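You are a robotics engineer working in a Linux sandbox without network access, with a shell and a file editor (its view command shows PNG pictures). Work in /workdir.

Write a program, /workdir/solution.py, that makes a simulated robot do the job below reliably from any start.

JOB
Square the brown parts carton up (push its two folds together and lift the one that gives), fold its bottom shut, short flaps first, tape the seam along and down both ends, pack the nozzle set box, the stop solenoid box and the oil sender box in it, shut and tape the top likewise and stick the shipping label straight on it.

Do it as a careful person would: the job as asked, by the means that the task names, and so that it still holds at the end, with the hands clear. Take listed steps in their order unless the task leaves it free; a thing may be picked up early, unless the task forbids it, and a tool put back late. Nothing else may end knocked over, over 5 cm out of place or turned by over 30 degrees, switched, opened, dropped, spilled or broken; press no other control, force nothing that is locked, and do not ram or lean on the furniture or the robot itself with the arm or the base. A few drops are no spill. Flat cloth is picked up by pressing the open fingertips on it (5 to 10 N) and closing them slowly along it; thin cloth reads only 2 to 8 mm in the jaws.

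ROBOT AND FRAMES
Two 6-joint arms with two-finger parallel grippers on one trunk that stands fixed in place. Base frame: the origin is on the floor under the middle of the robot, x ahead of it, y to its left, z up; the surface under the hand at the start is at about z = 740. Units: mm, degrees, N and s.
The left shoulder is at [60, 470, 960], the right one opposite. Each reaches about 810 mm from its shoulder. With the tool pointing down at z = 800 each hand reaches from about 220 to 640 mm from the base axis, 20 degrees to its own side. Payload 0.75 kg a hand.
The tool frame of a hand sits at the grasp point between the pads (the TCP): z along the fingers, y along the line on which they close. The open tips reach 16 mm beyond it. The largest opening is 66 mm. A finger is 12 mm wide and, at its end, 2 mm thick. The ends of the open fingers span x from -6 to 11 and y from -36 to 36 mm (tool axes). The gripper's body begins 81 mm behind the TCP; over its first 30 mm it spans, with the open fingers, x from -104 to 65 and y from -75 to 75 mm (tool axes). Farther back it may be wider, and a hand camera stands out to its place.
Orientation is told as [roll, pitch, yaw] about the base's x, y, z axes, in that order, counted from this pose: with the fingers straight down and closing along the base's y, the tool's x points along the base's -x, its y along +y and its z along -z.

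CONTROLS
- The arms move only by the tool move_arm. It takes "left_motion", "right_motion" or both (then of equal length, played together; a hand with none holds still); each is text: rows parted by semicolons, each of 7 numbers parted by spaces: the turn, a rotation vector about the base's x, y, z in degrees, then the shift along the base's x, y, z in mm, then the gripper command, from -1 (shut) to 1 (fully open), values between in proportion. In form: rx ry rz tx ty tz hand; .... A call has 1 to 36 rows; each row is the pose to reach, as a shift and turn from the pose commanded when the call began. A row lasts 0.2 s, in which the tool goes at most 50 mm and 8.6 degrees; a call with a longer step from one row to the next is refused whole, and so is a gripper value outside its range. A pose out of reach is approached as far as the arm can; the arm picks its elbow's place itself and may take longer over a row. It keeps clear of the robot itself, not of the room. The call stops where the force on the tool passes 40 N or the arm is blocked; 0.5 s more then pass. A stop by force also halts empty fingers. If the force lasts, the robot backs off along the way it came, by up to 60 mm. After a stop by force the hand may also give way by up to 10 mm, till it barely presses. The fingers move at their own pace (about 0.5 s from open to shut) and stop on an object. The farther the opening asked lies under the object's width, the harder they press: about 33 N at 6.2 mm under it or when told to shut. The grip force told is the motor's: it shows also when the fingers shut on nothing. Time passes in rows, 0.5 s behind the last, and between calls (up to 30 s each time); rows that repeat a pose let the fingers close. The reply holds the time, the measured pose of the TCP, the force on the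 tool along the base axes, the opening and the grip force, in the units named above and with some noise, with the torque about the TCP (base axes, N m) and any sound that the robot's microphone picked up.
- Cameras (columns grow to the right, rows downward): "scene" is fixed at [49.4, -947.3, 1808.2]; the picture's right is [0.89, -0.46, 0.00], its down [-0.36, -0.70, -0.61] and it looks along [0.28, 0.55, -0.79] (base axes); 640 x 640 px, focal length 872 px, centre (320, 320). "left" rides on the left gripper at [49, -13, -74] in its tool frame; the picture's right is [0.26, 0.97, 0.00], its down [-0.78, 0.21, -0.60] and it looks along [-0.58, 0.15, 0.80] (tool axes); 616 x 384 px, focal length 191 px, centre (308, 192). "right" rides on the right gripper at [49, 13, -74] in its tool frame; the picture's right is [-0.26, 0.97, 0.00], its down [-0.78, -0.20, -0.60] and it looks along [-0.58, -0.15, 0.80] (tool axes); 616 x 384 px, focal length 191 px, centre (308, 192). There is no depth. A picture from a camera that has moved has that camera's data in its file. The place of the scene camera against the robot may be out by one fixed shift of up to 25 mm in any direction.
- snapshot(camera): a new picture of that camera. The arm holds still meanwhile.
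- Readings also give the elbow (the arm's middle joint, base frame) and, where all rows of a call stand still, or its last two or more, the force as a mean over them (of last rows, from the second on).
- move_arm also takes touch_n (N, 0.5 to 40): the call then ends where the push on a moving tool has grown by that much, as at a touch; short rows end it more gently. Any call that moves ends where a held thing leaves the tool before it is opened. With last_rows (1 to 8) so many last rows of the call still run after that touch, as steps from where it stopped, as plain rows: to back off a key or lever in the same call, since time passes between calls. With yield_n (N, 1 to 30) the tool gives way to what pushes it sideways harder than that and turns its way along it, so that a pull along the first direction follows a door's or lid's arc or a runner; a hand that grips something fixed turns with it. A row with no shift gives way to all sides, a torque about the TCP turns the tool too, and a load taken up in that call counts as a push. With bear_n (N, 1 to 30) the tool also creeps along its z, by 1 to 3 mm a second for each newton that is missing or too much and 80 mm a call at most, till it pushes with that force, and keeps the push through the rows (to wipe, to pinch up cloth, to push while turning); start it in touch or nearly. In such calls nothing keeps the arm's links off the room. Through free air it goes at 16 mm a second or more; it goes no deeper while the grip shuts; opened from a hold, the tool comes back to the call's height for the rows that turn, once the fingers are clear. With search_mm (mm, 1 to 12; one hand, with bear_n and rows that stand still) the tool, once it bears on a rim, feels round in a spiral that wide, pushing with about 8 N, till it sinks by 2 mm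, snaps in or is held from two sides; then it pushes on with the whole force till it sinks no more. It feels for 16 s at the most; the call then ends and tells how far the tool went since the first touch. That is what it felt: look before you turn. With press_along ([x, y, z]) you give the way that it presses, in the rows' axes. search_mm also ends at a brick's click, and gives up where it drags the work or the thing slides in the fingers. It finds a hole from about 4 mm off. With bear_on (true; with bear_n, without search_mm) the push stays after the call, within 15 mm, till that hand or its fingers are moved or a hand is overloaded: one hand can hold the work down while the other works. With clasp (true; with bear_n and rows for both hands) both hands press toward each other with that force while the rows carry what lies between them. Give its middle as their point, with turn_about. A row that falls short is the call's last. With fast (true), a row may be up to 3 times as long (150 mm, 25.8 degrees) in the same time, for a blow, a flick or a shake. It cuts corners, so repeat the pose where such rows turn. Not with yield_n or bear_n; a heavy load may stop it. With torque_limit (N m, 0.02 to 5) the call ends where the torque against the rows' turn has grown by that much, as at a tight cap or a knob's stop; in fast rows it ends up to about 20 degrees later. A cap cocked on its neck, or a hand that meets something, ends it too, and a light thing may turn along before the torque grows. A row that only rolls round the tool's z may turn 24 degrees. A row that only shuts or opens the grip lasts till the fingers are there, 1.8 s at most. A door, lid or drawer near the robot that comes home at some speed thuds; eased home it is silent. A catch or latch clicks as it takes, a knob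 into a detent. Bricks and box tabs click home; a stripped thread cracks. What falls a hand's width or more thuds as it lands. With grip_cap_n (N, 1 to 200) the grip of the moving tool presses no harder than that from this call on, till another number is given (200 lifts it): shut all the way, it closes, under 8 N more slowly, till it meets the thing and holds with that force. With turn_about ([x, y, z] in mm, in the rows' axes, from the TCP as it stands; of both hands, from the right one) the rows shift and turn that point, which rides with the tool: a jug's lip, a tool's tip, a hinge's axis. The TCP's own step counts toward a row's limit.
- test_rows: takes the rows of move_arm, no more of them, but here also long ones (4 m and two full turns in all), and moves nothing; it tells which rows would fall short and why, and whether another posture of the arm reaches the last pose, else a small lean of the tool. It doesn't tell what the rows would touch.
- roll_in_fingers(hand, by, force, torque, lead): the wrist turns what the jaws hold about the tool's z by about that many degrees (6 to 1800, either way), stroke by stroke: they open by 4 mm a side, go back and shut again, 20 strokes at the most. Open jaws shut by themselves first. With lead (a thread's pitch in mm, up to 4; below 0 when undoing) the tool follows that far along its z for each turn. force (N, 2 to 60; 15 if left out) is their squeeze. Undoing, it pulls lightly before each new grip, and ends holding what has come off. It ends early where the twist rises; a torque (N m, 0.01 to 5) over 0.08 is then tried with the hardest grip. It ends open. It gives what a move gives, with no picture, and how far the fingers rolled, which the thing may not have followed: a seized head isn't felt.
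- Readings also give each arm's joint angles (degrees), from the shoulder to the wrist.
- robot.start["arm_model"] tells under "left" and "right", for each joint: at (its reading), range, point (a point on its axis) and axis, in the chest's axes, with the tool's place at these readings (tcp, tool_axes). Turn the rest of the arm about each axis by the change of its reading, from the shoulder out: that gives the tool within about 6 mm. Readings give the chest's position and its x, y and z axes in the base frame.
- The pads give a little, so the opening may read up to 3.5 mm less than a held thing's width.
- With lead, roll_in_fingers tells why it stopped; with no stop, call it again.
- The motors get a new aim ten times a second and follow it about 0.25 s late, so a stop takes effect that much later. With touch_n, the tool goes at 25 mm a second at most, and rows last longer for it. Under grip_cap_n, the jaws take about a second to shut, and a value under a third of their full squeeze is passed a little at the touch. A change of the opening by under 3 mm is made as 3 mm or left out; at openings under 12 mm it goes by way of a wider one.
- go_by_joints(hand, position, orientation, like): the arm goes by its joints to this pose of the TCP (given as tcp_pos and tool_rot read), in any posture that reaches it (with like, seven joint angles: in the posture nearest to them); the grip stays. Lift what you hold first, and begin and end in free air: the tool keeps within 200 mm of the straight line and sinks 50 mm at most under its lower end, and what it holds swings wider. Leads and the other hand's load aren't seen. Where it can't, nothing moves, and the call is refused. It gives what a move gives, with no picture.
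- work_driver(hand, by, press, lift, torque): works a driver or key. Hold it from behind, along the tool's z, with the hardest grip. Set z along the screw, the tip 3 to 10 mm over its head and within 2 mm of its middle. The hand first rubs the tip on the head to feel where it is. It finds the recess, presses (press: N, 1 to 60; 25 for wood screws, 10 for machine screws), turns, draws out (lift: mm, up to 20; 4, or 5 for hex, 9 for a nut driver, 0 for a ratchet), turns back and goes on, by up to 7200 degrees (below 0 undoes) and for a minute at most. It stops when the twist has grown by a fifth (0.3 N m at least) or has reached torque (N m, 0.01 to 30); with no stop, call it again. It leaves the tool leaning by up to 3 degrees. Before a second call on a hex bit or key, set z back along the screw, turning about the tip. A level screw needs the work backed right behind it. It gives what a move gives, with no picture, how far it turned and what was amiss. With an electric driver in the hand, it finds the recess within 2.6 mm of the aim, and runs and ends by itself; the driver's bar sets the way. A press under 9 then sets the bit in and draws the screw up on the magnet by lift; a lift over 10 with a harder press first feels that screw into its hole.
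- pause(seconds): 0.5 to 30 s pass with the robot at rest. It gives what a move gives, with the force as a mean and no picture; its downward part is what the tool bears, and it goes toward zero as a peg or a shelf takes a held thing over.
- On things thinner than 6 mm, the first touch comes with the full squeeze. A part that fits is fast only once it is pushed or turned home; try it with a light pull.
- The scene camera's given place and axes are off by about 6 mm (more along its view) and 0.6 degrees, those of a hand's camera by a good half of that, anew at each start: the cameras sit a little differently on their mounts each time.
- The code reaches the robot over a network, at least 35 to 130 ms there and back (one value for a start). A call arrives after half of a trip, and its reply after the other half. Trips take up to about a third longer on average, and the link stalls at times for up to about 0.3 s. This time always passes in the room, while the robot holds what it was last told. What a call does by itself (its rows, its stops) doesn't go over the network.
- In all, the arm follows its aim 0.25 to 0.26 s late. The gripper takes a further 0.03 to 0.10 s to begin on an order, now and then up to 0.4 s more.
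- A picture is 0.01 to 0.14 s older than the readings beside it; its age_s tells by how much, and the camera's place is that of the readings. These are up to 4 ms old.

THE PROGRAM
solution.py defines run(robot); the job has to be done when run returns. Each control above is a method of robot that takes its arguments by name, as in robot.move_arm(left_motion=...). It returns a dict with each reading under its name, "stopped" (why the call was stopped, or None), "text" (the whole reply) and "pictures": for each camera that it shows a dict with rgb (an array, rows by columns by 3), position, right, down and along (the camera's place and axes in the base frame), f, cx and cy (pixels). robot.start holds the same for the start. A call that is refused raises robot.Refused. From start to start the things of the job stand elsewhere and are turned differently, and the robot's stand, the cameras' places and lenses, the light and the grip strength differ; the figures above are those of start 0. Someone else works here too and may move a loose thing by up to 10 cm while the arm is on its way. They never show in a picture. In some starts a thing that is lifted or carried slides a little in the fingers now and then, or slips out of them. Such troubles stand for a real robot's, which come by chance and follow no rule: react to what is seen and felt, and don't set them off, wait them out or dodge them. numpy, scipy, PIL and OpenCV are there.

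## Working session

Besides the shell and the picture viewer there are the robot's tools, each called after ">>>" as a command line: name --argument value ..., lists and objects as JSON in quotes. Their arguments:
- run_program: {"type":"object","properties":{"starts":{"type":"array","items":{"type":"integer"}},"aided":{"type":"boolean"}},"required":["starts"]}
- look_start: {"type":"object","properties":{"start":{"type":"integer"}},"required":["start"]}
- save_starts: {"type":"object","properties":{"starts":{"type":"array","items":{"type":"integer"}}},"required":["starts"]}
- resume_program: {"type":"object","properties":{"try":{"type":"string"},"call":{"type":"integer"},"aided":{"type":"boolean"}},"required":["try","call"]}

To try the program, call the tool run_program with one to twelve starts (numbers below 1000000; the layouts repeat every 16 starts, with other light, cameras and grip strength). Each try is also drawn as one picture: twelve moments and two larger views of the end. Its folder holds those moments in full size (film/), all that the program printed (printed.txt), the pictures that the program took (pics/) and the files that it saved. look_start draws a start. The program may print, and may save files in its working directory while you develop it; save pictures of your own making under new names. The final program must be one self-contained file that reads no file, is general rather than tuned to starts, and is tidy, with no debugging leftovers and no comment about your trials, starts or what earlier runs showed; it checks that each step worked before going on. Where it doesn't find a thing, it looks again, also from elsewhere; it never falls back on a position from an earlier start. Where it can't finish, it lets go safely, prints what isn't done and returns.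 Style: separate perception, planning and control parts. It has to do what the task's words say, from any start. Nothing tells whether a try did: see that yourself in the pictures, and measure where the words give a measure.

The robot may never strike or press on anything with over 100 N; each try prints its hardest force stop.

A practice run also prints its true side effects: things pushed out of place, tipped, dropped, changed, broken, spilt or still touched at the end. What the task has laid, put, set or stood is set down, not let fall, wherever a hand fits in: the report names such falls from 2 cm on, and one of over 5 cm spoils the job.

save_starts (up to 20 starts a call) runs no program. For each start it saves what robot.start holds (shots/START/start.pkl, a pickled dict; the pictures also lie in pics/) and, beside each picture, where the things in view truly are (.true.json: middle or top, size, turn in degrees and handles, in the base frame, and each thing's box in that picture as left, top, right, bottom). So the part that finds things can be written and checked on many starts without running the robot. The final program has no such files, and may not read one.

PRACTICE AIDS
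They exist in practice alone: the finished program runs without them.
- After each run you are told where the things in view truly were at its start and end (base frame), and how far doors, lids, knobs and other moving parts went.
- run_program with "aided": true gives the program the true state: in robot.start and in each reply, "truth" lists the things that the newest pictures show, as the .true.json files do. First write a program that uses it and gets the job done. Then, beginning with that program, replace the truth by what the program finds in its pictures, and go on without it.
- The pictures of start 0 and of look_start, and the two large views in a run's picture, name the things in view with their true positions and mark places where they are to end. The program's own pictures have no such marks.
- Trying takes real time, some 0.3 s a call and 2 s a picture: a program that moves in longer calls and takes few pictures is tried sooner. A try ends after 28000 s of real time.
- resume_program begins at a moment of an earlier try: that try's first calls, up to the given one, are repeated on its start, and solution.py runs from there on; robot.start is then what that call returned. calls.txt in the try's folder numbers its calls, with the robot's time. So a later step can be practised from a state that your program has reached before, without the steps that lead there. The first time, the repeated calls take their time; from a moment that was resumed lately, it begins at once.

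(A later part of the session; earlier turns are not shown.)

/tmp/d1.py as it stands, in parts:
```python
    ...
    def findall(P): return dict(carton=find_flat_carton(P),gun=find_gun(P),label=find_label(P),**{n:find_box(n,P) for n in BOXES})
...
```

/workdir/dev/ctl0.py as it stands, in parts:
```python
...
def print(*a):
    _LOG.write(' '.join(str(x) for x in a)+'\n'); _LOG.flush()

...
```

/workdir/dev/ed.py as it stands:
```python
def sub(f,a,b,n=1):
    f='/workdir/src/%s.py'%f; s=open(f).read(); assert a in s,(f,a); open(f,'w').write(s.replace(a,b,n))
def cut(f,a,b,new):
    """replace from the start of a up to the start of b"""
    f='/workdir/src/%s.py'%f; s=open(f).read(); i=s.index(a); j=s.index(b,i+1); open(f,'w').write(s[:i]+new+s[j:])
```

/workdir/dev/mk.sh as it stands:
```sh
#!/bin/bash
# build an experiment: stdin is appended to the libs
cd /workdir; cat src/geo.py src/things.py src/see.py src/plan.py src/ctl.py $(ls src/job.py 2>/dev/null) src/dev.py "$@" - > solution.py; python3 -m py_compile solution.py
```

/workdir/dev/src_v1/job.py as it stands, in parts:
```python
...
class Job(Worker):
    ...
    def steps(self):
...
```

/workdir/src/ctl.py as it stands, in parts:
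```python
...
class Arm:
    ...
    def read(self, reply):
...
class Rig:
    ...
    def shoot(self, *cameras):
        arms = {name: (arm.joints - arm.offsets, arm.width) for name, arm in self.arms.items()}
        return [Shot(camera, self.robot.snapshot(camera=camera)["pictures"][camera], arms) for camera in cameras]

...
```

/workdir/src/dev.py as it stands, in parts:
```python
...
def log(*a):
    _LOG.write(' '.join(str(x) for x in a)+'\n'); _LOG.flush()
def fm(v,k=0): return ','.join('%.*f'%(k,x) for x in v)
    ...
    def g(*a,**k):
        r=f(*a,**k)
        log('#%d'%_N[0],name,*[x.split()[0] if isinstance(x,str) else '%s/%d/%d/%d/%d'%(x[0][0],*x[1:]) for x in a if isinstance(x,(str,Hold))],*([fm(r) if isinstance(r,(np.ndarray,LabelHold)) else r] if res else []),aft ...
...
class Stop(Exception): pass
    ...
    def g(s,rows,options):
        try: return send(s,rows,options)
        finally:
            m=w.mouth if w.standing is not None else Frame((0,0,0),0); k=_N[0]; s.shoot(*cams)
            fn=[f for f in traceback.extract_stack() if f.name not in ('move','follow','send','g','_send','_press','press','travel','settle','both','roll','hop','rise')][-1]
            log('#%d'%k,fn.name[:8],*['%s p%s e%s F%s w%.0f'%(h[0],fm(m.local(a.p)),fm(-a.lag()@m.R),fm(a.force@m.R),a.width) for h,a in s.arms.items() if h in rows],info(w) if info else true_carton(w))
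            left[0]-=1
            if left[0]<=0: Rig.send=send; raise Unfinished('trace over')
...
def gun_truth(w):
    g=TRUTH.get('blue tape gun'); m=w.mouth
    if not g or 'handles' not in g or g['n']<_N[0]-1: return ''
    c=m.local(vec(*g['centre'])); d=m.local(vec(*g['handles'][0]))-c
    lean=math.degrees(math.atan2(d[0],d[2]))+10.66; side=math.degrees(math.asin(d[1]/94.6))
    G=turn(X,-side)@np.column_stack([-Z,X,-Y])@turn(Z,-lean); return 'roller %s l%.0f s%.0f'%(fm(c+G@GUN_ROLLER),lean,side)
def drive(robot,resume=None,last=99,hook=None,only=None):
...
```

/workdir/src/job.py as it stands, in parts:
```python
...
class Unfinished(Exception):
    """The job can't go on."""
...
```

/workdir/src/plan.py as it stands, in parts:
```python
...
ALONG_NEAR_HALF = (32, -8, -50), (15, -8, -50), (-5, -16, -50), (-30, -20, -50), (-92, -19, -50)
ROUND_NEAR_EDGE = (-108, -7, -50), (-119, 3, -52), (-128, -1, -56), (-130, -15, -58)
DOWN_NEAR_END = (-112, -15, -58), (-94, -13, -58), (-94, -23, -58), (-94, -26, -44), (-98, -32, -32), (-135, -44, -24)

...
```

```bash
cd /workdir; cat >> src/dev.py <<'EOF'
def auto_resume(robot):
    import glob
    t=robot.start['t']; best=None
    for f in sorted(glob.glob('/workdir/runs/*/log.txt'),key=lambda f:int(f.split('/')[-2].split('_')[0])):
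        if int(f.split('/')[-2].split('_')[0])<111: continue
        for m in re.finditer(r'== ck(\d+) @(\d+) t=([\d.]+)',open(f).read()):
            d=abs(float(m[3])-t)
            if best is None or d<best[0]-1e-6: best=(d,f.split('/')[-2],int(m[1]))
    log('resume',best); return best[1:]
def edge_trace(stop=True):
    global roll
    roll0=roll
    def roll(w,gun,*steps,**o):
        if steps[0] not in (ROUND_NEAR_EDGE[0],DOWN_NEAR_END[0]): return roll0(w,gun,*steps,**o)
        out=[]
        for s in steps:
            roll0(w,gun,s,**o); snd=re.findall('snap|rip',' '.join(l for l in w.rig.reply['text'].split('\n') if 'heard' in l)); w.rig.shoot('scene'); g=gun_truth(w).split()
            out.append('%s>%s%s'%(fm(s[:2]),g[1] if g else '?',''.join(x[0].upper() for x in snd)))
        log('  EDGE',' '.join(out))
        if stop and steps[0]==DOWN_NEAR_END[0]: raise Unfinished('x')
EOF
python3 - <<'EOF'
exec(open('/workdir/dev/ed.py').read())
sub('plan','ROUND_NEAR_EDGE = (-108, -7, -50), (-119, 3, -52), (-128, -1, -56), (-130, -15, -58)','ROUND_NEAR_EDGE = (-108, -7, -50), (-119, 3, -52), (-126, 1, -56), (-127, -6, -58)')
sub('plan','DOWN_NEAR_END = (-112, -15, -58), (-94, -13, -58),','DOWN_NEAR_END = (-112, -7, -58), (-94, -11, -58),')
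EOF
dev/mk.sh <<'EOF'
def run(robot):
    edge_trace(); r=auto_resume(robot); drive(robot,resume=r,last=r[1])
EOF
grep -H "== ck5 \|== ck14 " runs/111_start*/log.txt | cut -c6-60; grep -c "snap, rip" runs/111_start*/log.txt
```

```text
111_start20/log.txt:== ck5 @158 t=271.0 tape_seam
111_start20/log.txt:== ck14 @426 t=781.2 tape_seam
111_start23/log.txt:== ck5 @178 t=306.3 tape_seam
111_start23/log.txt:== ck14 @418 t=816.8 tape_seam
111_start24/log.txt:== ck5 @161 t=284.9 tape_seam
111_start24/log.txt:== ck14 @386 t=740.2 tape_seam
111_start26/log.txt:== ck5 @172 t=300.9 tape_seam
111_start26/log.txt:== ck14 @442 t=826.2 tape_seam
111_start27/log.txt:== ck5 @149 t=282.2 tape_seam
111_start27/log.txt:== ck14 @446 t=883.2 tape_seam
111_start28/log.txt:== ck5 @209 t=397.2 tape_seam
111_start28/log.txt:== ck14 @510 t=1025.3 tape_seam
111_start30/log.txt:== ck5 @189 t=336.8 tape_seam
111_start30/log.txt:== ck14 @415 t=797.5 tape_seam
111_start31/log.txt:== ck5 @173 t=295.4 tape_seam
111_start31/log.txt:== ck14 @409 t=762.1 tape_seam
runs/111_start19/log.txt:0
runs/111_start20/log.txt:0
runs/111_start23/log.txt:0
runs/111_start24/log.txt:0
runs/111_start25/log.txt:0
runs/111_start26/log.txt:0
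runs/111_start27/log.txt:2
runs/111_start28/log.txt:1
runs/111_start30/log.txt:0
runs/111_start31/log.txt:0
```

>>> resume_program --try "111_start27" --call 149 --aided true

```text
start 27: the program ran to its end; ended at 378 s after 58 calls; force stops 0; side effects: pk carton front bottom is still touched; pk gun is still touched; picture: runs/116_start27/film.png
truly, at the start (base frame, mm): brown parts carton middle [395.0, -170.0, 742.0], turned -96.0 degrees; nozzle set box middle [367.0, 68.0, 756.0], turned 111.0 degrees; brown parts carton inside top [350.0, -165.0, 813.0], turned -96.0 degrees; stop solenoid box middle [570.0, -69.0, 762.0], turned -94.0 degrees; oil sender box middle [401.0, 187.0, 760.0], turned -180.0 degrees; shipping label middle [493.0, 116.0, 815.0], turned -82.0 degrees; brown parts carton left wall middle [398.0, -140.0, 748.0], turned to 2.0 degrees (shut 90.0, open 0.0); brown parts carton left top flap middle [480.0, -149.0, 748.0], turned to 0.0 degrees (shut 90.0, open 0.0); brown parts carton front top flap middle [481.0, -179.0, 742.0], turned to 0.0 degrees (shut 90.0, open 0.0); brown parts carton back wall middle [380.0, -309.0, 751.0], turned to 178.0 degrees (shut 90.0, open 0.0); brown parts carton back top flap middle [466.0, -318.0, 751.0], turned to 0.0 degrees (shut 90.0, open 0.0); brown parts carton left bottom flap middle [316.0, -132.0, 748.0], turned to 0.0 degrees (shut 90.0, open 0.0); brown parts carton front bottom flap middle [309.0, -161.0, 742.0], turned to 0.0 degrees (shut 90.0, open 0.0); brown parts carton right wall middle [377.0, -339.0, 744.0], turned to 2.0 degrees (shut 90.0, open 0.0); brown parts carton back bottom flap middle [294.0, -300.0, 751.0], turned to 0.0 degrees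 (shut 90.0, open 0.0); brown parts carton right top flap middle [459.0, -348.0, 744.0], turned to -0.0 degrees (shut 90.0, open 0.0)
truly, at the end (base frame, mm): nozzle set box middle [309.0, 239.0, 756.0], turned 90.0 degrees; brown parts carton inside top [357.0, -68.0, 906.0], turned 158.0 degrees; stop solenoid box middle [489.0, 268.0, 762.0], turned -90.0 degrees; shipping label middle [493.0, 116.0, 815.0], turned -82.0 degrees; brown parts carton front bottom flap middle [371.0, -34.0, 912.0], turned to 90.7 degrees (shut 90.0, open 0.0); brown parts carton left bottom flap middle [418.0, -91.0, 903.0], turned to 97.9 degrees (shut 90.0, open 0.0); blue tape gun middle [214.0, -19.0, 1008.0], turned -25.0 degrees; brown parts carton back bottom flap middle [341.0, -100.0, 912.0], turned to 90.5 degrees (shut 90.0, open 0.0); brown parts carton right bottom flap middle [294.0, -43.0, 904.0], turned to 97.3 degrees (shut 90.0, open 0.0); brown parts carton left wall middle [450.0, -105.0, 861.0], turned to 88.6 degrees (shut 90.0, open 0.0); brown parts carton back wall middle [328.0, -133.0, 861.0], turned to 91.4 degrees (shut 90.0, open 0.0); brown parts carton right wall middle [261.0, -30.0, 861.0], turned to 88.6 degrees (shut 90.0, open 0.0); brown parts carton left top flap middle [450.0, -105.0, 779.0], turned to 0.2 degrees (shut 90.0, open 0.0); brown parts carton back top flap middle [328.0, -133.0, 775.0], turned to 0.3 degrees (shut 90.0, open 0.0); brown parts carton right top flap middle [261.0, -30.0, 779.0], turned to 0.0 degrees (shut 90.0, open 0.0); label feeder middle [526.0, 120.0, 777.0], turned -82.0 degrees
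truly, parts that move: brown parts carton left wall turns from 90 (shut) to 0 (open) degrees: 2 at the start, 2 to 89.4 on the way, 88.6 at the end; brown parts carton left top flap turns from 90 (shut) to 0 (open) degrees: 0 at the start, 0 to 0.3 on the way, 0.2 at the end; brown parts carton front top flap turns from 90 (shut) to 0 (open) degrees: 0 at the start, -0.1 to 0 on the way, -0.1 at the end; brown parts carton back wall turns from 90 (shut) to 0 (open) degrees: 178 at the start, 90.6 to 178 on the way, 91.4 at the end; brown parts carton back top flap turns from 90 (shut) to 0 (open) degrees: 0 at the start, 0 to 1.6 on the way, 0.3 at the end; brown parts carton left bottom flap turns from 90 (shut) to 0 (open) degrees: 0 at the start, 0 to 97.9 on the way, 97.9 at the end; brown parts carton front bottom flap turns from 90 (shut) to 0 (open) degrees: 0 at the start, 0 to 90.7 on the way, 90.7 at the end; brown parts carton right wall turns from 90 (shut) to 0 (open) degrees: 2 at the start, 2 to 89.4 on the way, 88.6 at the end
```

>>> resume_program --try "111_start28" --call 209 --aided true

```text
start 28: the program ran to its end; ended at 498 s after 59 calls; force stops 0; side effects: pk carton front bottom is still touched; pk gun is still touched; picture: runs/117_start28/film.png
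truly, at the start (base frame, mm): brown parts carton middle [381.0, -182.0, 742.0], turned -68.0 degrees; nozzle set box middle [333.0, 160.0, 756.0], turned 102.0 degrees; brown parts carton inside top [339.0, -199.0, 813.0], turned -68.0 degrees; stop solenoid box middle [358.0, 10.0, 762.0], turned -140.0 degrees; oil sender box middle [544.0, -42.0, 760.0], turned 93.0 degrees; shipping label middle [458.0, 110.0, 815.0], turned -100.0 degrees; brown parts carton back wall middle [433.0, -311.0, 751.0], turned to 178.0 degrees (shut 90.0, open 0.0); brown parts carton back bottom flap middle [353.0, -344.0, 751.0], turned to 0.0 degrees (shut 90.0, open 0.0); brown parts carton right wall middle [445.0, -340.0, 744.0], turned to 2.0 degrees (shut 90.0, open 0.0); brown parts carton right bottom flap middle [368.0, -370.0, 744.0], turned to -0.0 degrees (shut 90.0, open 0.0); brown parts carton back top flap middle [513.0, -279.0, 751.0], turned to 0.0 degrees (shut 90.0, open 0.0); brown parts carton right top flap middle [521.0, -308.0, 744.0], turned to -0.0 degrees (shut 90.0, open 0.0); blue tape gun middle [447.0, -523.0, 769.0], turned 31.0 degrees; brown parts carton front bottom flap middle [301.0, -214.0, 742.0], turned to 0.0 degrees (shut 90.0, open 0.0); brown parts carton left wall middle [369.0, -154.0, 748.0], turned to 2.0 degrees (shut 90.0, open 0.0); brown parts carton left bottom flap middle [293.0, -185.0, 748.0], turned to 0.0 degrees (shut 90.0, open 0.0)
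truly, at the end (base frame, mm): brown parts carton middle [385.0, 4.0, 861.0], turned 158.0 degrees; nozzle set box middle [338.0, 212.0, 756.0], turned 90.0 degrees; brown parts carton inside top [358.0, -63.0, 906.0], turned 158.0 degrees; stop solenoid box middle [486.0, 242.0, 762.0], turned -134.0 degrees; oil sender box middle [575.0, 212.0, 760.0], turned 90.0 degrees; shipping label middle [458.0, 110.0, 815.0], turned -100.0 degrees; brown parts carton front bottom flap middle [371.0, -29.0, 912.0], turned to 90.7 degrees (shut 90.0, open 0.0); brown parts carton left bottom flap middle [418.0, -86.0, 902.0], turned to 99.7 degrees (shut 90.0, open 0.0); blue tape gun middle [218.0, -9.0, 1009.0], turned -27.0 degrees; brown parts carton back bottom flap middle [339.0, -94.0, 912.0], turned to 90.5 degrees (shut 90.0, open 0.0); brown parts carton left wall middle [450.0, -100.0, 861.0], turned to 87.8 degrees (shut 90.0, open 0.0); brown parts carton right bottom flap middle [293.0, -38.0, 902.0], turned to 99.5 degrees (shut 90.0, open 0.0); brown parts carton back wall middle [326.0, -127.0, 861.0], turned to 92.2 degrees (shut 90.0, open 0.0); brown parts carton right wall middle [261.0, -23.0, 861.0], turned to 87.8 degrees (shut 90.0, open 0.0); brown parts carton left top flap middle [450.0, -100.0, 779.0], turned to 0.0 degrees (shut 90.0, open 0.0); brown parts carton back top flap middle [326.0, -127.0, 775.0], turned to 0.8 degrees (shut 90.0, open 0.0)
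truly, parts that move: brown parts carton back wall turns from 90 (shut) to 0 (open) degrees: 178 at the start, 45 to 178 on the way, 92.2 at the end; brown parts carton back bottom flap turns from 90 (shut) to 0 (open) degrees: 0 at the start, 0 to 90.7 on the way, 90.5 at the end; brown parts carton right wall turns from 90 (shut) to 0 (open) degrees: 2 at the start, 2 to 135 on the way, 87.8 at the end; brown parts carton right bottom flap turns from 90 (shut) to 0 (open) degrees: -0 at the start, -0 to 172 on the way, 99.5 at the end; brown parts carton back top flap turns from 90 (shut) to 0 (open) degrees: 0 at the start, -1.3 to 2.4 on the way, 0.8 at the end; brown parts carton right top flap turns from 90 (shut) to 0 (open) degrees: -0 at the start, -0 to -0 on the way, 0 at the end; brown parts carton front bottom flap turns from 90 (shut) to 0 (open) degrees: 0 at the start, 0 to 90.7 on the way, 90.7 at the end; brown parts carton left wall turns from 90 (shut) to 0 (open) degrees: 2 at the start, 2 to 135 on the way, 87.8 at the end
```

>>> resume_program --try "111_start20" --call 158 --aided true

```text
start 20: the program ran to its end; ended at 297 s after 10 calls; force stops 0; side effects: none; picture: runs/118_start20/film.png
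truly, at the start (base frame, mm): nozzle set box middle [404.0, 92.0, 756.0], turned 170.0 degrees; brown parts carton inside top [418.0, -213.0, 813.0], turned 12.0 degrees; stop solenoid box middle [458.0, 175.0, 762.0], turned 10.0 degrees; oil sender box middle [361.0, 333.0, 760.0], turned -40.0 degrees; shipping label middle [583.0, 225.0, 815.0], turned -80.0 degrees; brown parts carton left wall middle [380.0, -175.0, 748.0], turned to 2.0 degrees (shut 90.0, open 0.0); brown parts carton left bottom flap middle [397.0, -256.0, 748.0], turned to 0.0 degrees (shut 90.0, open 0.0); brown parts carton front bottom flap middle [427.0, -253.0, 742.0], turned to 0.0 degrees (shut 90.0, open 0.0); brown parts carton left top flap middle [363.0, -94.0, 748.0], turned to 0.0 degrees (shut 90.0, open 0.0); brown parts carton front top flap middle [392.0, -84.0, 742.0], turned to 0.0 degrees (shut 90.0, open 0.0); brown parts carton back wall middle [546.0, -140.0, 751.0], turned to 178.0 degrees (shut 90.0, open 0.0); brown parts carton back bottom flap middle [564.0, -225.0, 751.0], turned to 0.0 degrees (shut 90.0, open 0.0); brown parts carton back top flap middle [528.0, -56.0, 751.0], turned to 0.0 degrees (shut 90.0, open 0.0); label feeder middle [615.0, 231.0, 777.0], turned -80.0 degrees; blue tape gun middle [498.0, -456.0, 769.0], turned -12.0 degrees
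truly, at the end (base frame, mm): brown parts carton middle [393.0, 0.0, 861.0], turned 157.0 degrees; nozzle set box middle [347.0, 239.0, 756.0], turned 179.0 degrees; stop solenoid box middle [458.0, 175.0, 762.0], turned 10.0 degrees; oil sender box middle [361.0, 333.0, 760.0], turned -40.0 degrees; shipping label middle [583.0, 225.0, 815.0], turned -80.0 degrees; brown parts carton back bottom flap middle [353.0, -109.0, 934.0], turned to 51.8 degrees (shut 90.0, open 0.0); brown parts carton front bottom flap middle [382.0, -26.0, 934.0], turned to 51.7 degrees (shut 90.0, open 0.0); brown parts carton left bottom flap middle [428.0, -94.0, 905.0], turned to 94.5 degrees (shut 90.0, open 0.0); brown parts carton right bottom flap middle [307.0, -41.0, 906.0], turned to 93.0 degrees (shut 90.0, open 0.0); brown parts carton left wall middle [461.0, -107.0, 861.0], turned to 91.8 degrees (shut 90.0, open 0.0); brown parts carton back wall middle [342.0, -135.0, 861.0], turned to 88.2 degrees (shut 90.0, open 0.0); brown parts carton right wall middle [273.0, -29.0, 861.0], turned to 91.8 degrees (shut 90.0, open 0.0); brown parts carton left top flap middle [461.0, -107.0, 779.0], turned to 0.1 degrees (shut 90.0, open 0.0); brown parts carton right top flap middle [273.0, -28.0, 779.0], turned to -0.0 degrees (shut 90.0, open 0.0); brown parts carton back top flap middle [342.0, -134.0, 775.0], turned to 0.9 degrees (shut 90.0, open 0.0); brown parts carton front top flap middle [393.0, -1.0, 775.0], turned to 0.8 degrees (shut 90.0, open 0.0)
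truly, parts that move: brown parts carton left wall turns from 90 (shut) to 0 (open) degrees: 2 at the start, 2 to 135 on the way, 91.8 at the end; brown parts carton left bottom flap turns from 90 (shut) to 0 (open) degrees: 0 at the start, 0 to 172 on the way, 94.5 at the end; brown parts carton front bottom flap turns from 90 (shut) to 0 (open) degrees: 0 at the start, 0 to 90.5 on the way, 51.7 at the end; brown parts carton left top flap turns from 90 (shut) to 0 (open) degrees: 0 at the start, 0 to 0.5 on the way, 0.1 at the end; brown parts carton front top flap turns from 90 (shut) to 0 (open) degrees: 0 at the start, 0 to 2.8 on the way, 0.8 at the end; brown parts carton back wall turns from 90 (shut) to 0 (open) degrees: 178 at the start, 45 to 178 on the way, 88.2 at the end; brown parts carton back bottom flap turns from 90 (shut) to 0 (open) degrees: 0 at the start, 0 to 90.6 on the way, 51.8 at the end; brown parts carton back top flap turns from 90 (shut) to 0 (open) degrees: 0 at the start, -1.8 to 0.9 on the way, 0.9 at the end
```

>>> resume_program --try "111_start30" --call 189 --aided true

```text
start 30: the program ran to its end; ended at 435 s after 58 calls; force stops 0; side effects: pk carton front bottom is still touched; pk gun is still touched; picture: runs/119_start30/film.png
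truly, at the start (base frame, mm): brown parts carton middle [485.0, -197.0, 742.0], turned -71.0 degrees; nozzle set box middle [360.0, -23.0, 756.0], turned -163.0 degrees; brown parts carton inside top [443.0, -212.0, 813.0], turned -71.0 degrees; stop solenoid box middle [532.0, 26.0, 762.0], turned -20.0 degrees; oil sender box middle [333.0, 110.0, 760.0], turned -141.0 degrees; shipping label middle [432.0, 165.0, 815.0], turned -108.0 degrees; brown parts carton left bottom flap middle [397.0, -196.0, 748.0], turned to 0.0 degrees (shut 90.0, open 0.0); brown parts carton front bottom flap middle [404.0, -226.0, 742.0], turned to 0.0 degrees (shut 90.0, open 0.0); label feeder middle [463.0, 155.0, 777.0], turned -108.0 degrees; brown parts carton back bottom flap middle [450.0, -358.0, 751.0], turned to 0.0 degrees (shut 90.0, open 0.0); brown parts carton left wall middle [475.0, -169.0, 748.0], turned to 2.0 degrees (shut 90.0, open 0.0); brown parts carton right bottom flap middle [464.0, -385.0, 744.0], turned to -0.0 degrees (shut 90.0, open 0.0); brown parts carton back wall middle [532.0, -329.0, 751.0], turned to 178.0 degrees (shut 90.0, open 0.0); brown parts carton right wall middle [542.0, -358.0, 744.0], turned to 2.0 degrees (shut 90.0, open 0.0); brown parts carton left top flap middle [553.0, -141.0, 748.0], turned to 0.0 degrees (shut 90.0, open 0.0); brown parts carton front top flap middle [567.0, -169.0, 742.0], turned to 0.0 degrees (shut 90.0, open 0.0)
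truly, at the end (base frame, mm): brown parts carton middle [388.0, 0.0, 861.0], turned 159.0 degrees; nozzle set box middle [369.0, 298.0, 756.0], turned 180.0 degrees; brown parts carton inside top [362.0, -67.0, 906.0], turned 159.0 degrees; stop solenoid box middle [548.0, 267.0, 762.0], turned 0.0 degrees; shipping label middle [432.0, 165.0, 815.0], turned -108.0 degrees; brown parts carton front bottom flap middle [375.0, -33.0, 912.0], turned to 90.8 degrees (shut 90.0, open 0.0); brown parts carton left bottom flap middle [423.0, -90.0, 902.0], turned to 99.5 degrees (shut 90.0, open 0.0); blue tape gun middle [217.0, -12.0, 1014.0], turned -23.0 degrees; brown parts carton back bottom flap middle [346.0, -99.0, 912.0], turned to 90.6 degrees (shut 90.0, open 0.0); brown parts carton left wall middle [455.0, -104.0, 861.0], turned to 88.5 degrees (shut 90.0, open 0.0); brown parts carton right bottom flap middle [298.0, -43.0, 902.0], turned to 99.5 degrees (shut 90.0, open 0.0); brown parts carton back wall middle [333.0, -133.0, 861.0], turned to 91.5 degrees (shut 90.0, open 0.0); brown parts carton right wall middle [265.0, -29.0, 861.0], turned to 88.5 degrees (shut 90.0, open 0.0); brown parts carton left top flap middle [455.0, -104.0, 779.0], turned to 0.0 degrees (shut 90.0, open 0.0); brown parts carton back top flap middle [333.0, -132.0, 775.0], turned to 0.3 degrees (shut 90.0, open 0.0); brown parts carton right top flap middle [265.0, -29.0, 779.0], turned to 0.0 degrees (shut 90.0, open 0.0)
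truly, parts that move: brown parts carton left bottom flap turns from 90 (shut) to 0 (open) degrees: 0 at the start, 0 to 172 on the way, 99.5 at the end; brown parts carton front bottom flap turns from 90 (shut) to 0 (open) degrees: 0 at the start, 0 to 90.8 on the way, 90.8 at the end; brown parts carton back bottom flap turns from 90 (shut) to 0 (open) degrees: 0 at the start, 0 to 90.8 on the way, 90.6 at the end; brown parts carton left wall turns from 90 (shut) to 0 (open) degrees: 2 at the start, 2 to 135 on the way, 88.5 at the end; brown parts carton right bottom flap turns from 90 (shut) to 0 (open) degrees: -0 at the start, -0 to 172 on the way, 99.5 at the end; brown parts carton back wall turns from 90 (shut) to 0 (open) degrees: 178 at the start, 45 to 178 on the way, 91.5 at the end; brown parts carton right wall turns from 90 (shut) to 0 (open) degrees: 2 at the start, 2 to 135 on the way, 88.5 at the end; brown parts carton left top flap turns from 90 (shut) to 0 (open) degrees: 0 at the start, 0 to 0 on the way, 0 at the end
```

```bash
cd /workdir; for d in runs/11[6-9]_*; do echo $d; grep "resume\|EDGE\|held_gun\|MISHAP" $d/log.txt; done
```

```text
runs/116_start27
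resume (0.0, '115_start27', 5)
#172 find_held_gun 0,3,3,-0,2,-1 
  EDGE -108,-7>-89,-7,9 -119,3>-121,-11,-6R -126,1>-129,-11,-7 -127,-6>-128,-12,-16
  EDGE -112,-7>-118,-11,-19 -94,-11>-118,-11,-35R -94,-23>-118,-12,-47R -94,-26>-121,-10,-50S -98,-32>-126,-13,-50 -135,-44>-156,-11,-57
runs/117_start28
resume (1.1000000000000227, '111_start28', 5)
#233 find_held_gun 1,2,4,0,4,-0 
  EDGE -108,-7>-92,-4,8 -119,3>-121,-3,-1 -126,1>-128,-6,-4 -127,-6>-131,-6,-11
  EDGE -112,-7>-120,-5,-18 -94,-11>-121,-8,-37R -94,-23>-121,-8,-46R -94,-26>-125,-9,-50S -98,-32>-128,-7,-50 -135,-44>-158,-6,-56
runs/118_start20
resume (0.7000000000000455, '111_start26', 4)
runs/119_start30
resume (1.0, '111_start30', 5)
#212 find_held_gun 4,4,11,-0,7,-0 
  EDGE -108,-7>-95,-4,10R -119,3>-130,-9,-5 -126,1>-136,-9,-9 -127,-6>-135,-10,-15
  EDGE -112,-7>-122,-8,-21 -94,-11>-116,-8,-29R -94,-23>-117,-9,-41 -94,-26>-119,-10,-43S -98,-32>-124,-11,-46 -135,-44>-156,-5,-51
```

```bash
cd /workdir; for d in runs/111_start2[03478] runs/111_start3*; do echo -n "$d: "; grep "find_held_gun\|SND\|is_taped" $d/log.txt | python3 -c "
import sys,re
o=''
for l in sys.stdin:
    if 'find_held' in l: o+=' |'
    elif 'is_taped' in l: o+=' '+l.split()[2]
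    else: o+=' '+''.join(x[0] for x in re.findall(r'\w+',l.split('heard:')[1]))
print(o)"; done; cat src/things.py
```

```text
runs/111_start20:  | rr rrr r rrrrr r rs True | rr rrrr r rrrrr r rs True
runs/111_start23:  | rr rrr r rrrrr r rs True | rr rrr r rrrrr r rs True
runs/111_start24:  | rr rr r rrrrr r rrs True | rr rrr r rrrrr rs True
runs/111_start27:  | rr rr r rrrrr r srs False | rr rrr rrrrrr rrs True | rr rrr r rrrrr r srrs False | rr rrr r rrrrr r rrs True
runs/111_start28:  | r rrr r rrrrrr srs False | r rr r rrrr rrs True | rr rrr rrrrr rr rrs True
runs/111_start30:  | rr rrr rrrrr r rs True | rr rrr rrrr r rs True
runs/111_start31:  | rr rrr r rrrrr r rrs t True


# ======================================================================================
# Shapes. A solid is convex and given by its corners; a model maps parameters to (colour, solid) pairs.
# ======================================================================================

TABLE = 740.0
HALF_LENGTH, HALF_WIDTH, HALF_HEIGHT, HALF_CARD, FLAP = 102.0, 71.75, 50.5, 1.75, 71.5
UPRIGHT_TOP = TABLE + 2 * (HALF_HEIGHT + HALF_CARD)
UPTURNED_TOP = UPRIGHT_TOP + FLAP - HALF_CARD
CARTON, GUN, LABEL = "carton", "tape gun", "label"
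BOXES = {"nozzle set box": ("yellow", 105, 40, 32), "stop solenoid box": ("green", 85, 50, 45),
         "oil sender box": ("orange", 60, 40, 40)}
GUN_LEVEL, GUN_ROLLER, GUN_ROLL, GUN_GRIP = 769.0, vec(141.5, -52, 0), vec(37, 7, 0), vec(-40, -17.5, 0)
GUN_HANDLE_WIDTH = 24.0
LABEL_LEVEL, LABEL_HALF_LENGTH, LABEL_HALF_WIDTH, LABEL_GRIP = 815.0, 50.0, 31.0, vec(-43, 11, 0)


def block(xs, ys, zs):
    return np.array([(x, y, z) for x in xs for y in ys for z in zs], float)


def rod(a, b, radius, sides=8):
    axis = unit(b - a)
    across = unit(np.cross(axis, X if abs(axis[0]) < 0.8 else Y))
    angles = np.linspace(0, 2 * np.pi, sides, endpoint=False)[:, None]
    ring = radius * (np.cos(angles) * across + np.sin(angles) * np.cross(axis, across))
    return np.vstack([a + ring, b + ring])


def placed(solid, origin, R):
    return origin + solid @ R.T


def on_table(parts, x, y, yaw, z=0.0):
    R = turn(Z, yaw)
    return [(colour, placed(solid, vec(x, y, z), R)) for colour, solid in parts]


def filled(solids):
    """Points spread through convex solids."""
    clouds = []
    for solid in solids:
        a, b = np.triu_indices(len(solid), 1)
        clouds += [solid] + [solid[a] + share * (solid[b] - solid[a]) for share in (0.25, 0.5, 0.75)]
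    points = np.vstack(clouds)
    return points[np.unique(np.round(points / 8), axis=0, return_index=True)[1]]


def finger_wedges(opening):
    """The pointed ends of the fingers, in the tool's axes from the point between the fingertips."""
    wedge = np.vstack([block((-2.3, 8.4), (0, 2), (-0.4,)), block((-11.4, 26.7), (0, 19.3), (-70,))]) + Y * opening / 2
    return [wedge, wedge * (1, -1, 1)]


def finger_solids(opening):
    finger = np.vstack([block((-5, 11), (-1, 4), (1,)), block((-14, 23), (-1, 28), (-48,)),
                        block((-18, 26), (-1, 42), (-80,))]) + Y * opening / 2
    return [finger, finger * (1, -1, 1)]


HAND_BODY = [block((-35, 25), (-75, 75), (-135, -97)), block((0, 70), (-28, 28), (-150, -92)),
             block((-122, -30), (-25, 25), (-170, -118)), rod(vec(0, 0, -130), vec(0, 0, -230), 42)]


def arm_solids(hand, p, R, opening):
    q = inverse_kinematics(hand, p, R)
    swivel = turn(Z, MIRROR[hand] * q[0]) @ turn(Y, q[1])
    elbow = SHOULDER[hand] + swivel @ vec(sin(ELBOW_BEND), 0, cos(ELBOW_BEND)) * UPPER_ARM
    links = [rod(SHOULDER[hand] - 130 * Z, SHOULDER[hand] + 30 * Z, 75), rod(SHOULDER[hand], elbow, 50),
             rod(elbow - 45 * swivel[:, 1], elbow + 45 * swivel[:, 1], 65), rod(elbow, p - WRIST_TO_TIP * R[:, 2], 45)]
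    return links + [placed(solid, p, R) for solid in HAND_BODY + finger_solids(opening)]


def box_model(name):
    colour, length, width, height = BOXES[name]
    parts = [(colour, block((-length / 2, length / 2), (-width / 2, width / 2), (0, height)))]
    return lambda v: on_table(parts, *v, TABLE)


GUN_PARTS = [("blue", block((-153, -23), (-30, -5), (-15, 15))),
             ("card", rod(GUN_ROLL - 24 * Z, GUN_ROLL + 24 * Z, 54.5, 20)),
             ("card", np.array([(x, y, z) for x, y in ((85, 31), (84, 30), (130, -57)) for z in (-24, 24)], float))]

GUN_PLATE = np.array([(x, y, z) for x, y in ((-39, -34), (142, -52), (147, -45), (70, 26), (-39, 22)) for z in (-29, -26)], float)


def gun_model(v):
    return on_table(GUN_PARTS, *v, GUN_LEVEL)


def gun_in_hand(slip):
    """The gun's origin and axes in the tool's frame. It hangs with its handle against the camera's stalk."""
    axes = from_rotvec(slip[3:]) @ (turn(Y, -38) @ TOOL_DOWN).T
    return slip[:3] - axes @ GUN_GRIP - TIP * Z, axes


def held_gun_model(slip):
    return [(colour, placed(solid, *gun_in_hand(slip))) for colour, solid in GUN_PARTS + [(None, GUN_PLATE)]]


LABEL_SHEET = block((-LABEL_HALF_LENGTH, LABEL_HALF_LENGTH), (-LABEL_HALF_WIDTH, LABEL_HALF_WIDTH), (0,))
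FEEDER = block((-27, 93), (-59, 59), (TABLE, LABEL_LEVEL))


def label_model(level):
    """From the label's middle; x points away from its free end."""
    return lambda v: on_table([("white", LABEL_SHEET)], *v, level)


def held_label_model(level, tilt):
    """Pinched at its free end by tilted fingers; v[3] is how far the other end droops."""
    def model(v):
        ribs = [[((2 * share - 1) * LABEL_HALF_LENGTH, y, (y - LABEL_GRIP[1]) * sin(tilt) - v[3] * share ** 1.5)
                 for y in (-LABEL_HALF_WIDTH, LABEL_HALF_WIDTH)] for share in np.linspace(0, 1, 4)]
        return on_table([("white", np.vstack(strip)) for strip in zip(ribs, ribs[1:])], *v[:3], level)
    return model


FLAT_SOLIDS = [block((-99, 241), (-50, 50), (1, 9)), block((-97, 39), (-118.5, 118.5), (5, 9)),
               block((43, 239), (-122, 122), (8, 11)), block((-97, 99), (-122, 122), (0, 3.5))]


def flat_carton(v):
    """From the middle of the wall that lies underneath; x runs from the fold that stays to the one that lifts."""
    return on_table([("card", solid) for solid in FLAT_SOLIDS], *v, TABLE)


def carton_solids(upper, lower, corner=90.0):
    """Walls and flaps about the carton's middle, z along the tube. Flaps go by their side: +x, -x, +y, -y."""
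    slant = vec(cos(corner), sin(corner), 0)
    sides = [(X * HALF_LENGTH, slant, HALF_WIDTH, HALF_HEIGHT - 3.5), (slant * HALF_WIDTH, -X, HALF_LENGTH, HALF_HEIGHT)]
    solids = []
    for i, (middle, along, half, crease) in enumerate(sides):
        for j, sign in enumerate((1, -1)):
            outward = sign * np.cross(along, Z)
            wall = block((-half, half), (-HALF_CARD, HALF_CARD), (-crease, crease))
            solids.append(placed(wall, sign * middle, np.column_stack([along, outward, Z])))
            for up, angle in ((Z, upper[2 * i + j]), (-Z, lower[2 * i + j])):
                flap = block((3 - half, half - 3), (-HALF_CARD, HALF_CARD), (0, FLAP))
                axes = [along, outward * cos(angle) + up * sin(angle), up * cos(angle) - outward * sin(angle)]
                solids.append(placed(flap, sign * middle + up * crease, np.column_stack(axes)))
    return solids


OPEN, SHUT = (0, 0, 0, 0), (90, 90, 90, 90)


def lying_carton(v):
    """Placed like the flat carton, and opened to the angle v[3]."""
    middle = vec(HALF_WIDTH * cos(v[3]), 0, HALF_CARD + HALF_WIDTH * sin(v[3]))
    solids = [placed(solid, middle, turn(X, 90)) for solid in carton_solids(OPEN, OPEN, v[3])]
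    return on_table([("card", solid) for solid in solids], *v[:3], TABLE)


def standing_carton(top):
    """Parameters: the place, the heading of the long side and the angles of the four upper flaps."""
    lower = SHUT if top == UPRIGHT_TOP else OPEN
    return lambda v: on_table([("card", solid) for solid in carton_solids(v[3:7], lower)], *v[:3],
                              top - HALF_HEIGHT - HALF_CARD)


def tipped_carton(v):
    """On an end wall, with the shut bottom towards its x."""
    solids = [solid @ turn(Y, -90).T for solid in carton_solids(OPEN, SHUT)]
    return on_table([("card", solid) for solid in solids], *v, TABLE + HALF_LENGTH + HALF_CARD)
```

```bash
cd /workdir; sed -n 1,370p src/see.py
```

```text
# ======================================================================================
# Perception: pictures
# ======================================================================================

# Ranges of hue (degrees) and saturation in white-balanced log-chroma, and of brightness against the table.
COLOURS = {"card": ((-74, -46), (0.2, 1.3), (0.16, 9)), "tape": ((-71, -54), (0.55, 2), (0.16, 9)),
           "orange": ((-51, -15), (0.36, 3), (0.16, 9)), "yellow": ((-108, -73), (0.3, 4), (0.16, 9)),
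           "green": ((-170, -125), (0.3, 3), (0.16, 9)), "blue": ((118, 155), (0.25, 0.9), (0.2, 9)),
           "white": ((-181, 181), (-1, 0.2), (0.9, 9)), "dark": ((-181, 181), (-1, 0.5), (0, 0.58))}
LABELLED = ("orange", "yellow", "green")
CELL = 4.0


def chroma(rgb):
    return np.log((rgb[..., [0, 2]] + 4) / (rgb[..., [1]] + 4))


def pixel(values):
    return np.round(values * 16).astype(np.int32)


def outline(points):
    """Indices of the convex hull's corners, in the order that puts the outside to the edge's right."""
    return cv2.convexHull(points.astype(np.float32), clockwise=False, returnPoints=False)[:, 0]


def level_grid(xs, ys, z):
    return np.stack(np.meshgrid(np.arange(*xs, CELL), np.arange(*ys, CELL), [z]), -1)[:, :, 0]


def blobs(mask, least=12):
    """The outer contours of a mask's patches, small gaps bridged, largest first."""
    closed = cv2.morphologyEx(mask.astype(np.uint8), cv2.MORPH_CLOSE, np.ones((5, 5), np.uint8))
    contours = cv2.findContours(closed, cv2.RETR_EXTERNAL, cv2.CHAIN_APPROX_NONE)[0]
    return sorted((c for c in contours if cv2.contourArea(c) >= least), key=cv2.contourArea, reverse=True)


class Picture:
    """A picture with its camera. `doubt` bounds the error of the camera's pose: a turn about `pivot`, a shift."""

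    def __init__(self, data, position, axes, pivot, doubt):
        self.rgb = cv2.GaussianBlur(np.asarray(data["rgb"], np.float32), (0, 0), 0.6)
        self.size = self.rgb.shape[:2]
        self.f, self.centre = data["f"], vec(data["cx"], data["cy"]) - 0.5
        self.position, self.axes, self.pivot, self.doubt = position, axes, pivot, np.repeat(doubt, 3)
        self.hidden = np.zeros(self.size, np.uint8)
        self.masks = {}

    def placed(self, error):
        """The camera's position and axes after a turn (degrees) about the pivot and a shift."""
        R = from_rotvec(error[:3])
        return self.pivot + R @ (self.position - self.pivot) + error[3:], self.axes @ R.T

    def correct(self, error):
        self.position, self.axes = self.placed(error)

    def relative_to(self, p, R):
        """From now on, points are given in the frame of a hand at this pose."""
        self.position, self.pivot, self.axes = (self.position - p) @ R, (self.pivot - p) @ R, self.axes @ R
        return self

    def project(self, points, error=None):
        """Pixel coordinates; points behind the camera give NaN."""
        position, axes = (self.position, self.axes) if error is None else self.placed(error)
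        q = (points - position) @ axes.T
        return self.centre + self.f * q[..., :2] / np.where(q[..., 2:] > 5, q[..., 2:], np.nan)

    def sample(self, layer, pixels, outside=0):
        flat = np.nan_to_num(pixels, nan=-99).clip(-99, 9999).astype(np.float32).reshape(-1, pixels.shape[-2], 2)
        values = cv2.remap(layer, flat, None, cv2.INTER_LINEAR, borderValue=(outside,) * 3)
        return values.reshape(pixels.shape[:-1] + layer.shape[2:])

    def shows(self, points):
        return self.sample(self.hidden, self.project(points), 1) == 0

    def silhouette(self, solids):
        mask = np.zeros(self.size, np.uint8)
        for solid in solids:
            corners = self.project(solid)
            corners = corners[~np.isnan(corners[:, 0])].clip(-4000, 4000)
            if len(corners) > 2:
                cv2.fillConvexPoly(mask, pixel(corners[outline(corners)]), 1, shift=4)
        return mask

    def hide(self, solids, level):
        """Whatever lies under a level can't be seen through the parts of solids that stand above it."""
        self.hidden |= self.silhouette(solid.clip((-np.inf, -np.inf, level)) for solid in solids if solid[:, 2].max() > level)
        return self

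    def table_colour(self):
        """The chroma and brightness of the grey table."""
        grid = level_grid((255, 650), (-600, 300), TABLE)
        colours = self.sample(self.rgb, self.project(grid))[self.shows(grid)]
        colours = colours[colours[:, 1] > 60]
        tints, grey = chroma(colours), np.zeros(2)
        for radius in (0.25, 0.15, 0.08, 0.05):
            near = np.linalg.norm(tints - grey, axis=1) < radius
            if near.sum() < 30:
                return None
            grey = np.median(tints[near], axis=0)
        return grey, float(np.median(colours[near, 1]))

    def balance(self, grey, brightness):
        tint = (chroma(self.rgb) - grey).astype(np.float32)
        self.saturation = np.hypot(tint[..., 0], tint[..., 1])
        self.hue = np.degrees(np.arctan2(tint[..., 1], tint[..., 0]))
        self.value = self.rgb.max(axis=2) / brightness

    def mask(self, colour):
        if colour not in self.masks:
            found = 1 - self.hidden
            for layer, (low, high) in zip((self.hue, self.saturation, self.value), COLOURS[colour]):
                found &= (layer > low) & (layer < high)
            if colour in LABELLED:
                for blob in blobs(found):
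                    cv2.fillConvexPoly(found, cv2.convexHull(blob), 1)
            strength = np.clip((self.value - 0.9) / 0.45, 0, 1) if colour == "white" else 1
            self.masks[colour] = (found * strength).astype(np.float32)
        return self.masks[colour]


# ======================================================================================
# Perception: fitting a model's outline to pictures
# ======================================================================================

def outline_samples(picture, parts, error, spacing=5.0):
    """Points on the outline of each colour: vertex pairs, blend, pixel, outward normal and colour."""
    starts = np.cumsum([0] + [len(solid) for _, solid in parts])
    pixels = picture.project(np.vstack([solid for _, solid in parts]), error)
    hulls = {i: starts[i] + outline(pixels[starts[i]:starts[i + 1]]) for i in range(len(parts))
             if not np.isnan(pixels[starts[i]:starts[i + 1]]).any()}
    rows = []
    for i, hull in hulls.items():
        for a, b in zip(hull, np.roll(hull, -1)):
            n = min(150, int(norm(pixels[b] - pixels[a]) / spacing + 0.5)) if parts[i][0] else 0
            rows += [(a, b, (k + 0.5) / n, i) for k in range(n)]
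    rows = np.array(rows).reshape(-1, 4)
    a, b, blend, owner = rows[:, 0].astype(int), rows[:, 1].astype(int), rows[:, 2:3], rows[:, 3].astype(int)
    along = pixels[b] - pixels[a]
    normals = along[:, ::-1] * (1, -1) / np.linalg.norm(along, axis=1, keepdims=True)
    points = pixels[a] + blend * along
    keep = np.ones(len(rows), bool)
    colours = np.array([parts[i][0] for i in owner])
    for i, hull in hulls.items():
        edges = pixels[np.roll(hull, -1)] - pixels[hull]
        offsets = (points + 1.5 * normals)[:, None] - pixels[hull]
        inside = (offsets[..., 0] * edges[:, 1] - offsets[..., 1] * edges[:, 0] < 0).all(axis=1)
        keep &= ~(inside & (owner != i) & ((colours == parts[i][0]) | (parts[i][0] is None)))
    return a[keep], b[keep], blend[keep], points[keep], normals[keep], colours[keep]


def edge_offsets(picture, colour, points, normals, reach):
    """How far along each normal the colour ends (NaN if it doesn't), and whether that could be seen."""
    steps = np.arange(-reach - 3, reach + 4)
    lines = points[:, None] + normals[:, None] * steps[:, None]
    profile = picture.sample(picture.mask(colour), lines)
    blind = picture.sample(picture.hidden, lines, 1) > 0
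    index = np.arange(3, len(steps) - 3)
    inner = (profile[:, index - 3] + profile[:, index - 2] + profile[:, index - 1]) / 3
    outer = (profile[:, index + 3] + profile[:, index + 2] + profile[:, index + 1]) / 3
    drop = np.where(blind[:, index + 3] | blind[:, index - 3], 0, inner - outer)
    best = np.argmax(drop - 0.25 * np.abs(steps[index]) / reach, axis=1)
    rows = np.arange(len(points))
    window = picture.sample(picture.rgb, lines)[rows[:, None], best[:, None] + np.arange(7)]
    contrast = window[:, 0] - window[:, -1]
    share = ((window - window[:, -1:]) * contrast[:, None]).sum(axis=2) / ((contrast ** 2).sum(axis=1)[:, None] + 1)
    offsets = steps[index][best] - 3.5 + share.clip(0, 1).sum(axis=1)
    return np.where(drop[rows, best] > 0.55, offsets, np.nan), ~blind[:, reach:reach + 7].any(axis=1)


class Fit:
    """The parameters at which a model's outline best matches some pictures.

    `model(parameters)` gives a list of (colour, convex solid); a colour of None only hides. The
    cameras' poses are corrected along with the parameters, within their doubt and the covariance `shared`.
    """

    def __init__(self, model, guess, spread, pictures, reaches=(14, 10, 6, 4, 3, 3), shared=0.0):
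        self.model, self.pictures, n = model, pictures, len(guess)
        self.prior = np.concatenate([guess, np.zeros(6 * len(pictures))])
        covariance = np.diag(np.concatenate([spread, *(picture.doubt for picture in pictures)]) ** 2.0)
        covariance[n:, n:] += shared
        self.stiffness = np.linalg.inv(covariance)
        self.state = self.prior.copy()
        for reach in reaches:
            self.step(n, reach)
        self.values, self.errors = self.state[:n], self.state[n:].reshape(-1, 6)
        self.sigma = np.sqrt(np.diag(self.covariance))[:n]

    def step(self, n, reach):
        def vertices(values):
            return np.vstack([solid for _, solid in self.model(values)])

        values = self.state[:n]
        parts, here = self.model(values), vertices(values)
        nudged = [vertices(values + 0.1 * change) for change in np.eye(n)]
        jacobians, offsets, self.seen, self.matched = [np.zeros((0, len(self.state)))], [[]], [], []
        for k, picture in enumerate(self.pictures):
            own = slice(n + 6 * k, n + 6 * k + 6)
            error = self.state[own]
            a, b, blend, points, normals, colours = outline_samples(picture, parts, error)
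            found, seen = np.full(len(a), np.nan), np.zeros(len(a), bool)
            for colour in set(colours):
                these = colours == colour
                found[these], seen[these] = edge_offsets(picture, colour, points[these], normals[these], reach)
            self.seen.append(int(seen.sum()))
            self.matched.append(int((seen & (np.abs(found) < 2.5)).sum()))
            J = np.zeros((len(a), len(self.state)))
            moved = [picture.project(other, error) for other in nudged]
            moved += [picture.project(here, error + 0.1 * change) for change in np.eye(6)]
            for column, pixels in zip([*range(n), *range(own.start, own.stop)], moved):
                J[:, column] = ((pixels[a] + blend * (pixels[b] - pixels[a]) - points) * normals).sum(axis=1) / 0.1
            usable = ~np.isnan(found + J.sum(axis=1))
            jacobians.append(J[usable])
            offsets.append(found[usable])
        J, offsets = np.vstack(jacobians), np.concatenate(offsets)
        change = np.zeros(len(self.state))
        for scale in (reach, reach / 2, reach / 4, reach / 4):
            weights = 0.25 / (1 + ((offsets - J @ change) / scale) ** 2)
            self.covariance = np.linalg.inv(J.T @ (J * weights[:, None]) + self.stiffness)
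            change = self.covariance @ (J.T @ (weights * offsets) + self.stiffness @ (self.prior - self.state))
        self.state = self.state + change

    @property
    def agreement(self):
        """The share of the visible outline that the pictures bear out."""
        return sum(self.matched) / (sum(self.seen) + 5)


# ======================================================================================
# Perception: finding things
# ======================================================================================

WORKTOP = (140, 720), (-760, 480)


def plan_view(pictures, colour, z, area):
    """For each cell of a level grid, the share of the pictures in which it has this colour."""
    grid = level_grid(*area, z)
    votes, views = np.zeros(grid.shape[:2], np.float32), np.zeros(grid.shape[:2], np.float32)
    for picture in pictures:
        votes += picture.sample(picture.mask(colour), picture.project(grid))
        views += picture.shows(grid)
    return votes / np.maximum(views, 1)


def scan(pictures, patches, yaws, area=WORKTOP):
    """The pose (x, y, yaw) at which patches (colour, z, weight, x range, y range) fit best, and its score."""
    views = {key: plan_view(pictures, *key, area) for key in {patch[:2] for patch in patches}}
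    half = int(max(np.abs(patch[3:]).max() for patch in patches) * 1.42 / CELL) + 1
    best = -np.inf, None
    for yaw in yaws:
        score = 0
        for colour, z, weight, xs, ys in patches:
            corners = placed(block(xs, ys, (0,)), 0, turn(Z, yaw))[[0, 1, 3, 2], :2] / CELL + half
            kernel = cv2.fillConvexPoly(np.zeros((2 * half + 1,) * 2, np.float32), pixel(corners), 1, shift=4)
            score = score + weight * cv2.filter2D(views[colour, z], -1, kernel / kernel.sum(),
                                                  borderType=cv2.BORDER_CONSTANT)
        row, column = np.unravel_index(np.argmax(score), score.shape)
        if score[row, column] > best[0]:
            best = float(score[row, column]), vec(area[0][0] + column * CELL, area[1][0] + row * CELL, yaw)
    return best[::-1]


def rectangle(colour, z, xs, ys, margin):
    """Patches that score 1 for a rectangle of a colour with none of it around."""
    wider = (xs[0] - margin, xs[1] + margin), (ys[0] - margin, ys[1] + margin)
    ratio = np.ptp(wider[0]) * np.ptp(wider[1]) / (np.ptp(xs) * np.ptp(ys))
    return [(colour, z, 1 + 0.5 / (ratio - 1), xs, ys), (colour, z, -0.5 * ratio / (ratio - 1), *wider)]


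def around(point, reach):
    return (point[0] - reach, point[0] + reach), (point[1] - reach, point[1] + reach)


def search(model, guesses, steps, pictures, colour="card"):
    """The parameters near some guess at which a model's silhouette covers most of a colour and least else.

    A pixel of another colour counts double, since one of the right colour may belong to something behind."""
    pixel_areas = [float(norm(picture.position - (*guesses[0][:2], TABLE)) / picture.f) ** 2 for picture in pictures]
    gains = [(3 * picture.mask(colour) - 2) * (1 - picture.hidden) * area for picture, area in zip(pictures, pixel_areas)]

    def score(values):
        solids = [solid for _, solid in model(values)]
        return sum(cv2.mean(gain, mask)[0] * cv2.countNonZero(mask) for gain, mask in
                   zip(gains, (picture.silhouette(solids) for picture in pictures)))

    best = max(((score(guess), guess) for guess in guesses), key=lambda pair: pair[0])
    for scale in (1, 1, 1, 0.5, 0.5, 0.25):
        for change in np.diag(steps)[np.nonzero(steps)] * scale:
            best = max(best, *((score(best[1] + sign * change), best[1] + sign * change) for sign in (1, -1)),
                       key=lambda pair: pair[0])
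    return best[1]


def best_fit(model, guesses, spread, pictures):
    return max((Fit(model, guess, spread, pictures) for guess in guesses), key=lambda fit: sum(fit.matched))


def sure(fit, agreement=0.6, sigma=(4, 4, 5)):
    """The fitted parameters, or None unless the pictures bear them out and pin them down."""
    return fit.values if fit.agreement > agreement and (fit.sigma[:3] < sigma).all() else None


def spot_flat_carton(pictures, area=WORKTOP):
    return scan(pictures, rectangle("card", TABLE + 9, (-99, 241), (-120, 120), 30), range(-180, 0, 6), area)[0]


def find_flat_carton(pictures, area=WORKTOP):
    """Of the two ways in which the outline fits, the one whose slots lie on dark lines."""
    def slot_brightness(pose):
        lines = [Frame((*pose[:2], TABLE + 9), pose[2]).at(u, side * v)
                 for u in range(34, 49) for side in (1, -1) for v in range(60, 112, 4)]
        lines = np.reshape(lines, (15, -1, 3))
        values = [np.where(picture.shows(lines), picture.sample(picture.value, picture.project(lines)), np.nan)
                  for picture in pictures]
        ratios = np.concatenate([value.min(axis=0) / value.max(axis=0) for value in values])
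        return np.mean([1, *ratios[~np.isnan(ratios)]])

    def reversed_pose(pose):
        return vec(*Frame((*pose[:2], 0), pose[2]).at(142, 0)[:2], wrap(pose[2] + 180))

    pose = Fit(flat_carton, spot_flat_carton(pictures, area), (30, 30, 10), pictures).values
    return sure(Fit(flat_carton, min(pose, reversed_pose(pose), key=slot_brightness), (10, 10, 5), pictures))


def find_box(name, pictures, area=WORKTOP):
    colour, length, width, height = BOXES[name]
    patches = rectangle(colour, TABLE + height / 2, (-length / 2, length / 2), (-width / 2, width / 2), 25)
    pose, score = scan(pictures, patches, range(0, 180, 15), area)
    if score < 0.3:
        return None
    return sure(best_fit(box_model(name), [pose + (0, 0, d) for d in (0, 45, 90, -45)], (30, 30, 45), pictures))


def find_gun(pictures, area=WORKTOP):
    patches = [("blue", GUN_LEVEL, 0.4, (-148, -28), (-28, -7)), ("blue", GUN_LEVEL + 26, 0.3, (14, 60), (-16, 30)),
               ("card", GUN_LEVEL + 12, 0.4, (-15, 89), (-45, 59))]
    pose, score = scan(pictures, patches, range(0, 360, 8), area)
    return sure(Fit(gun_model, pose, (30, 30, 15), pictures)) if score > 0.45 else None


def find_label(pictures, area=WORKTOP):
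    """The label on its feeder, which faces the robot's side of the table."""
    patches = [("white", LABEL_LEVEL, 1.0, (-50, 50), (-31, 31))]
    patches += [("white", LABEL_LEVEL, -0.33, xs, ys)
                for xs, ys in (((-15, 88), (35, 56)), ((-15, 88), (-56, -35)), ((55, 88), (-35, 35)))]
    pose, score = scan(pictures, patches, range(-80, 81, 10), area)
    return sure(Fit(label_model(LABEL_LEVEL), pose, (15, 15, 10), pictures), 0.45) if score > 0.35 else None


def find_tube(pictures, guesses):
    """The opened carton that lies on the table: its pose and the angle to which it is open."""
    start = search(lying_carton, guesses, (30, 30, 12, 14), pictures)
    return sure(Fit(lying_carton, start, (15, 15, 8, 10), pictures))


def find_standing_carton(pictures, top, guesses):
    """Its place, its heading and the angles of the four upper flaps."""
    model = standing_carton(top)
    start = search(model, guesses, (25, 25, 12, 15, 15, 15, 15), pictures)
    return sure(Fit(model, start, (15, 15, 8, 12, 12, 12, 12), pictures))


def find_tipped_carton(pictures, guess):
    return sure(Fit(tipped_carton, search(tipped_carton, [guess], (25, 25, 12), pictures), (15, 15, 8), pictures))
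```

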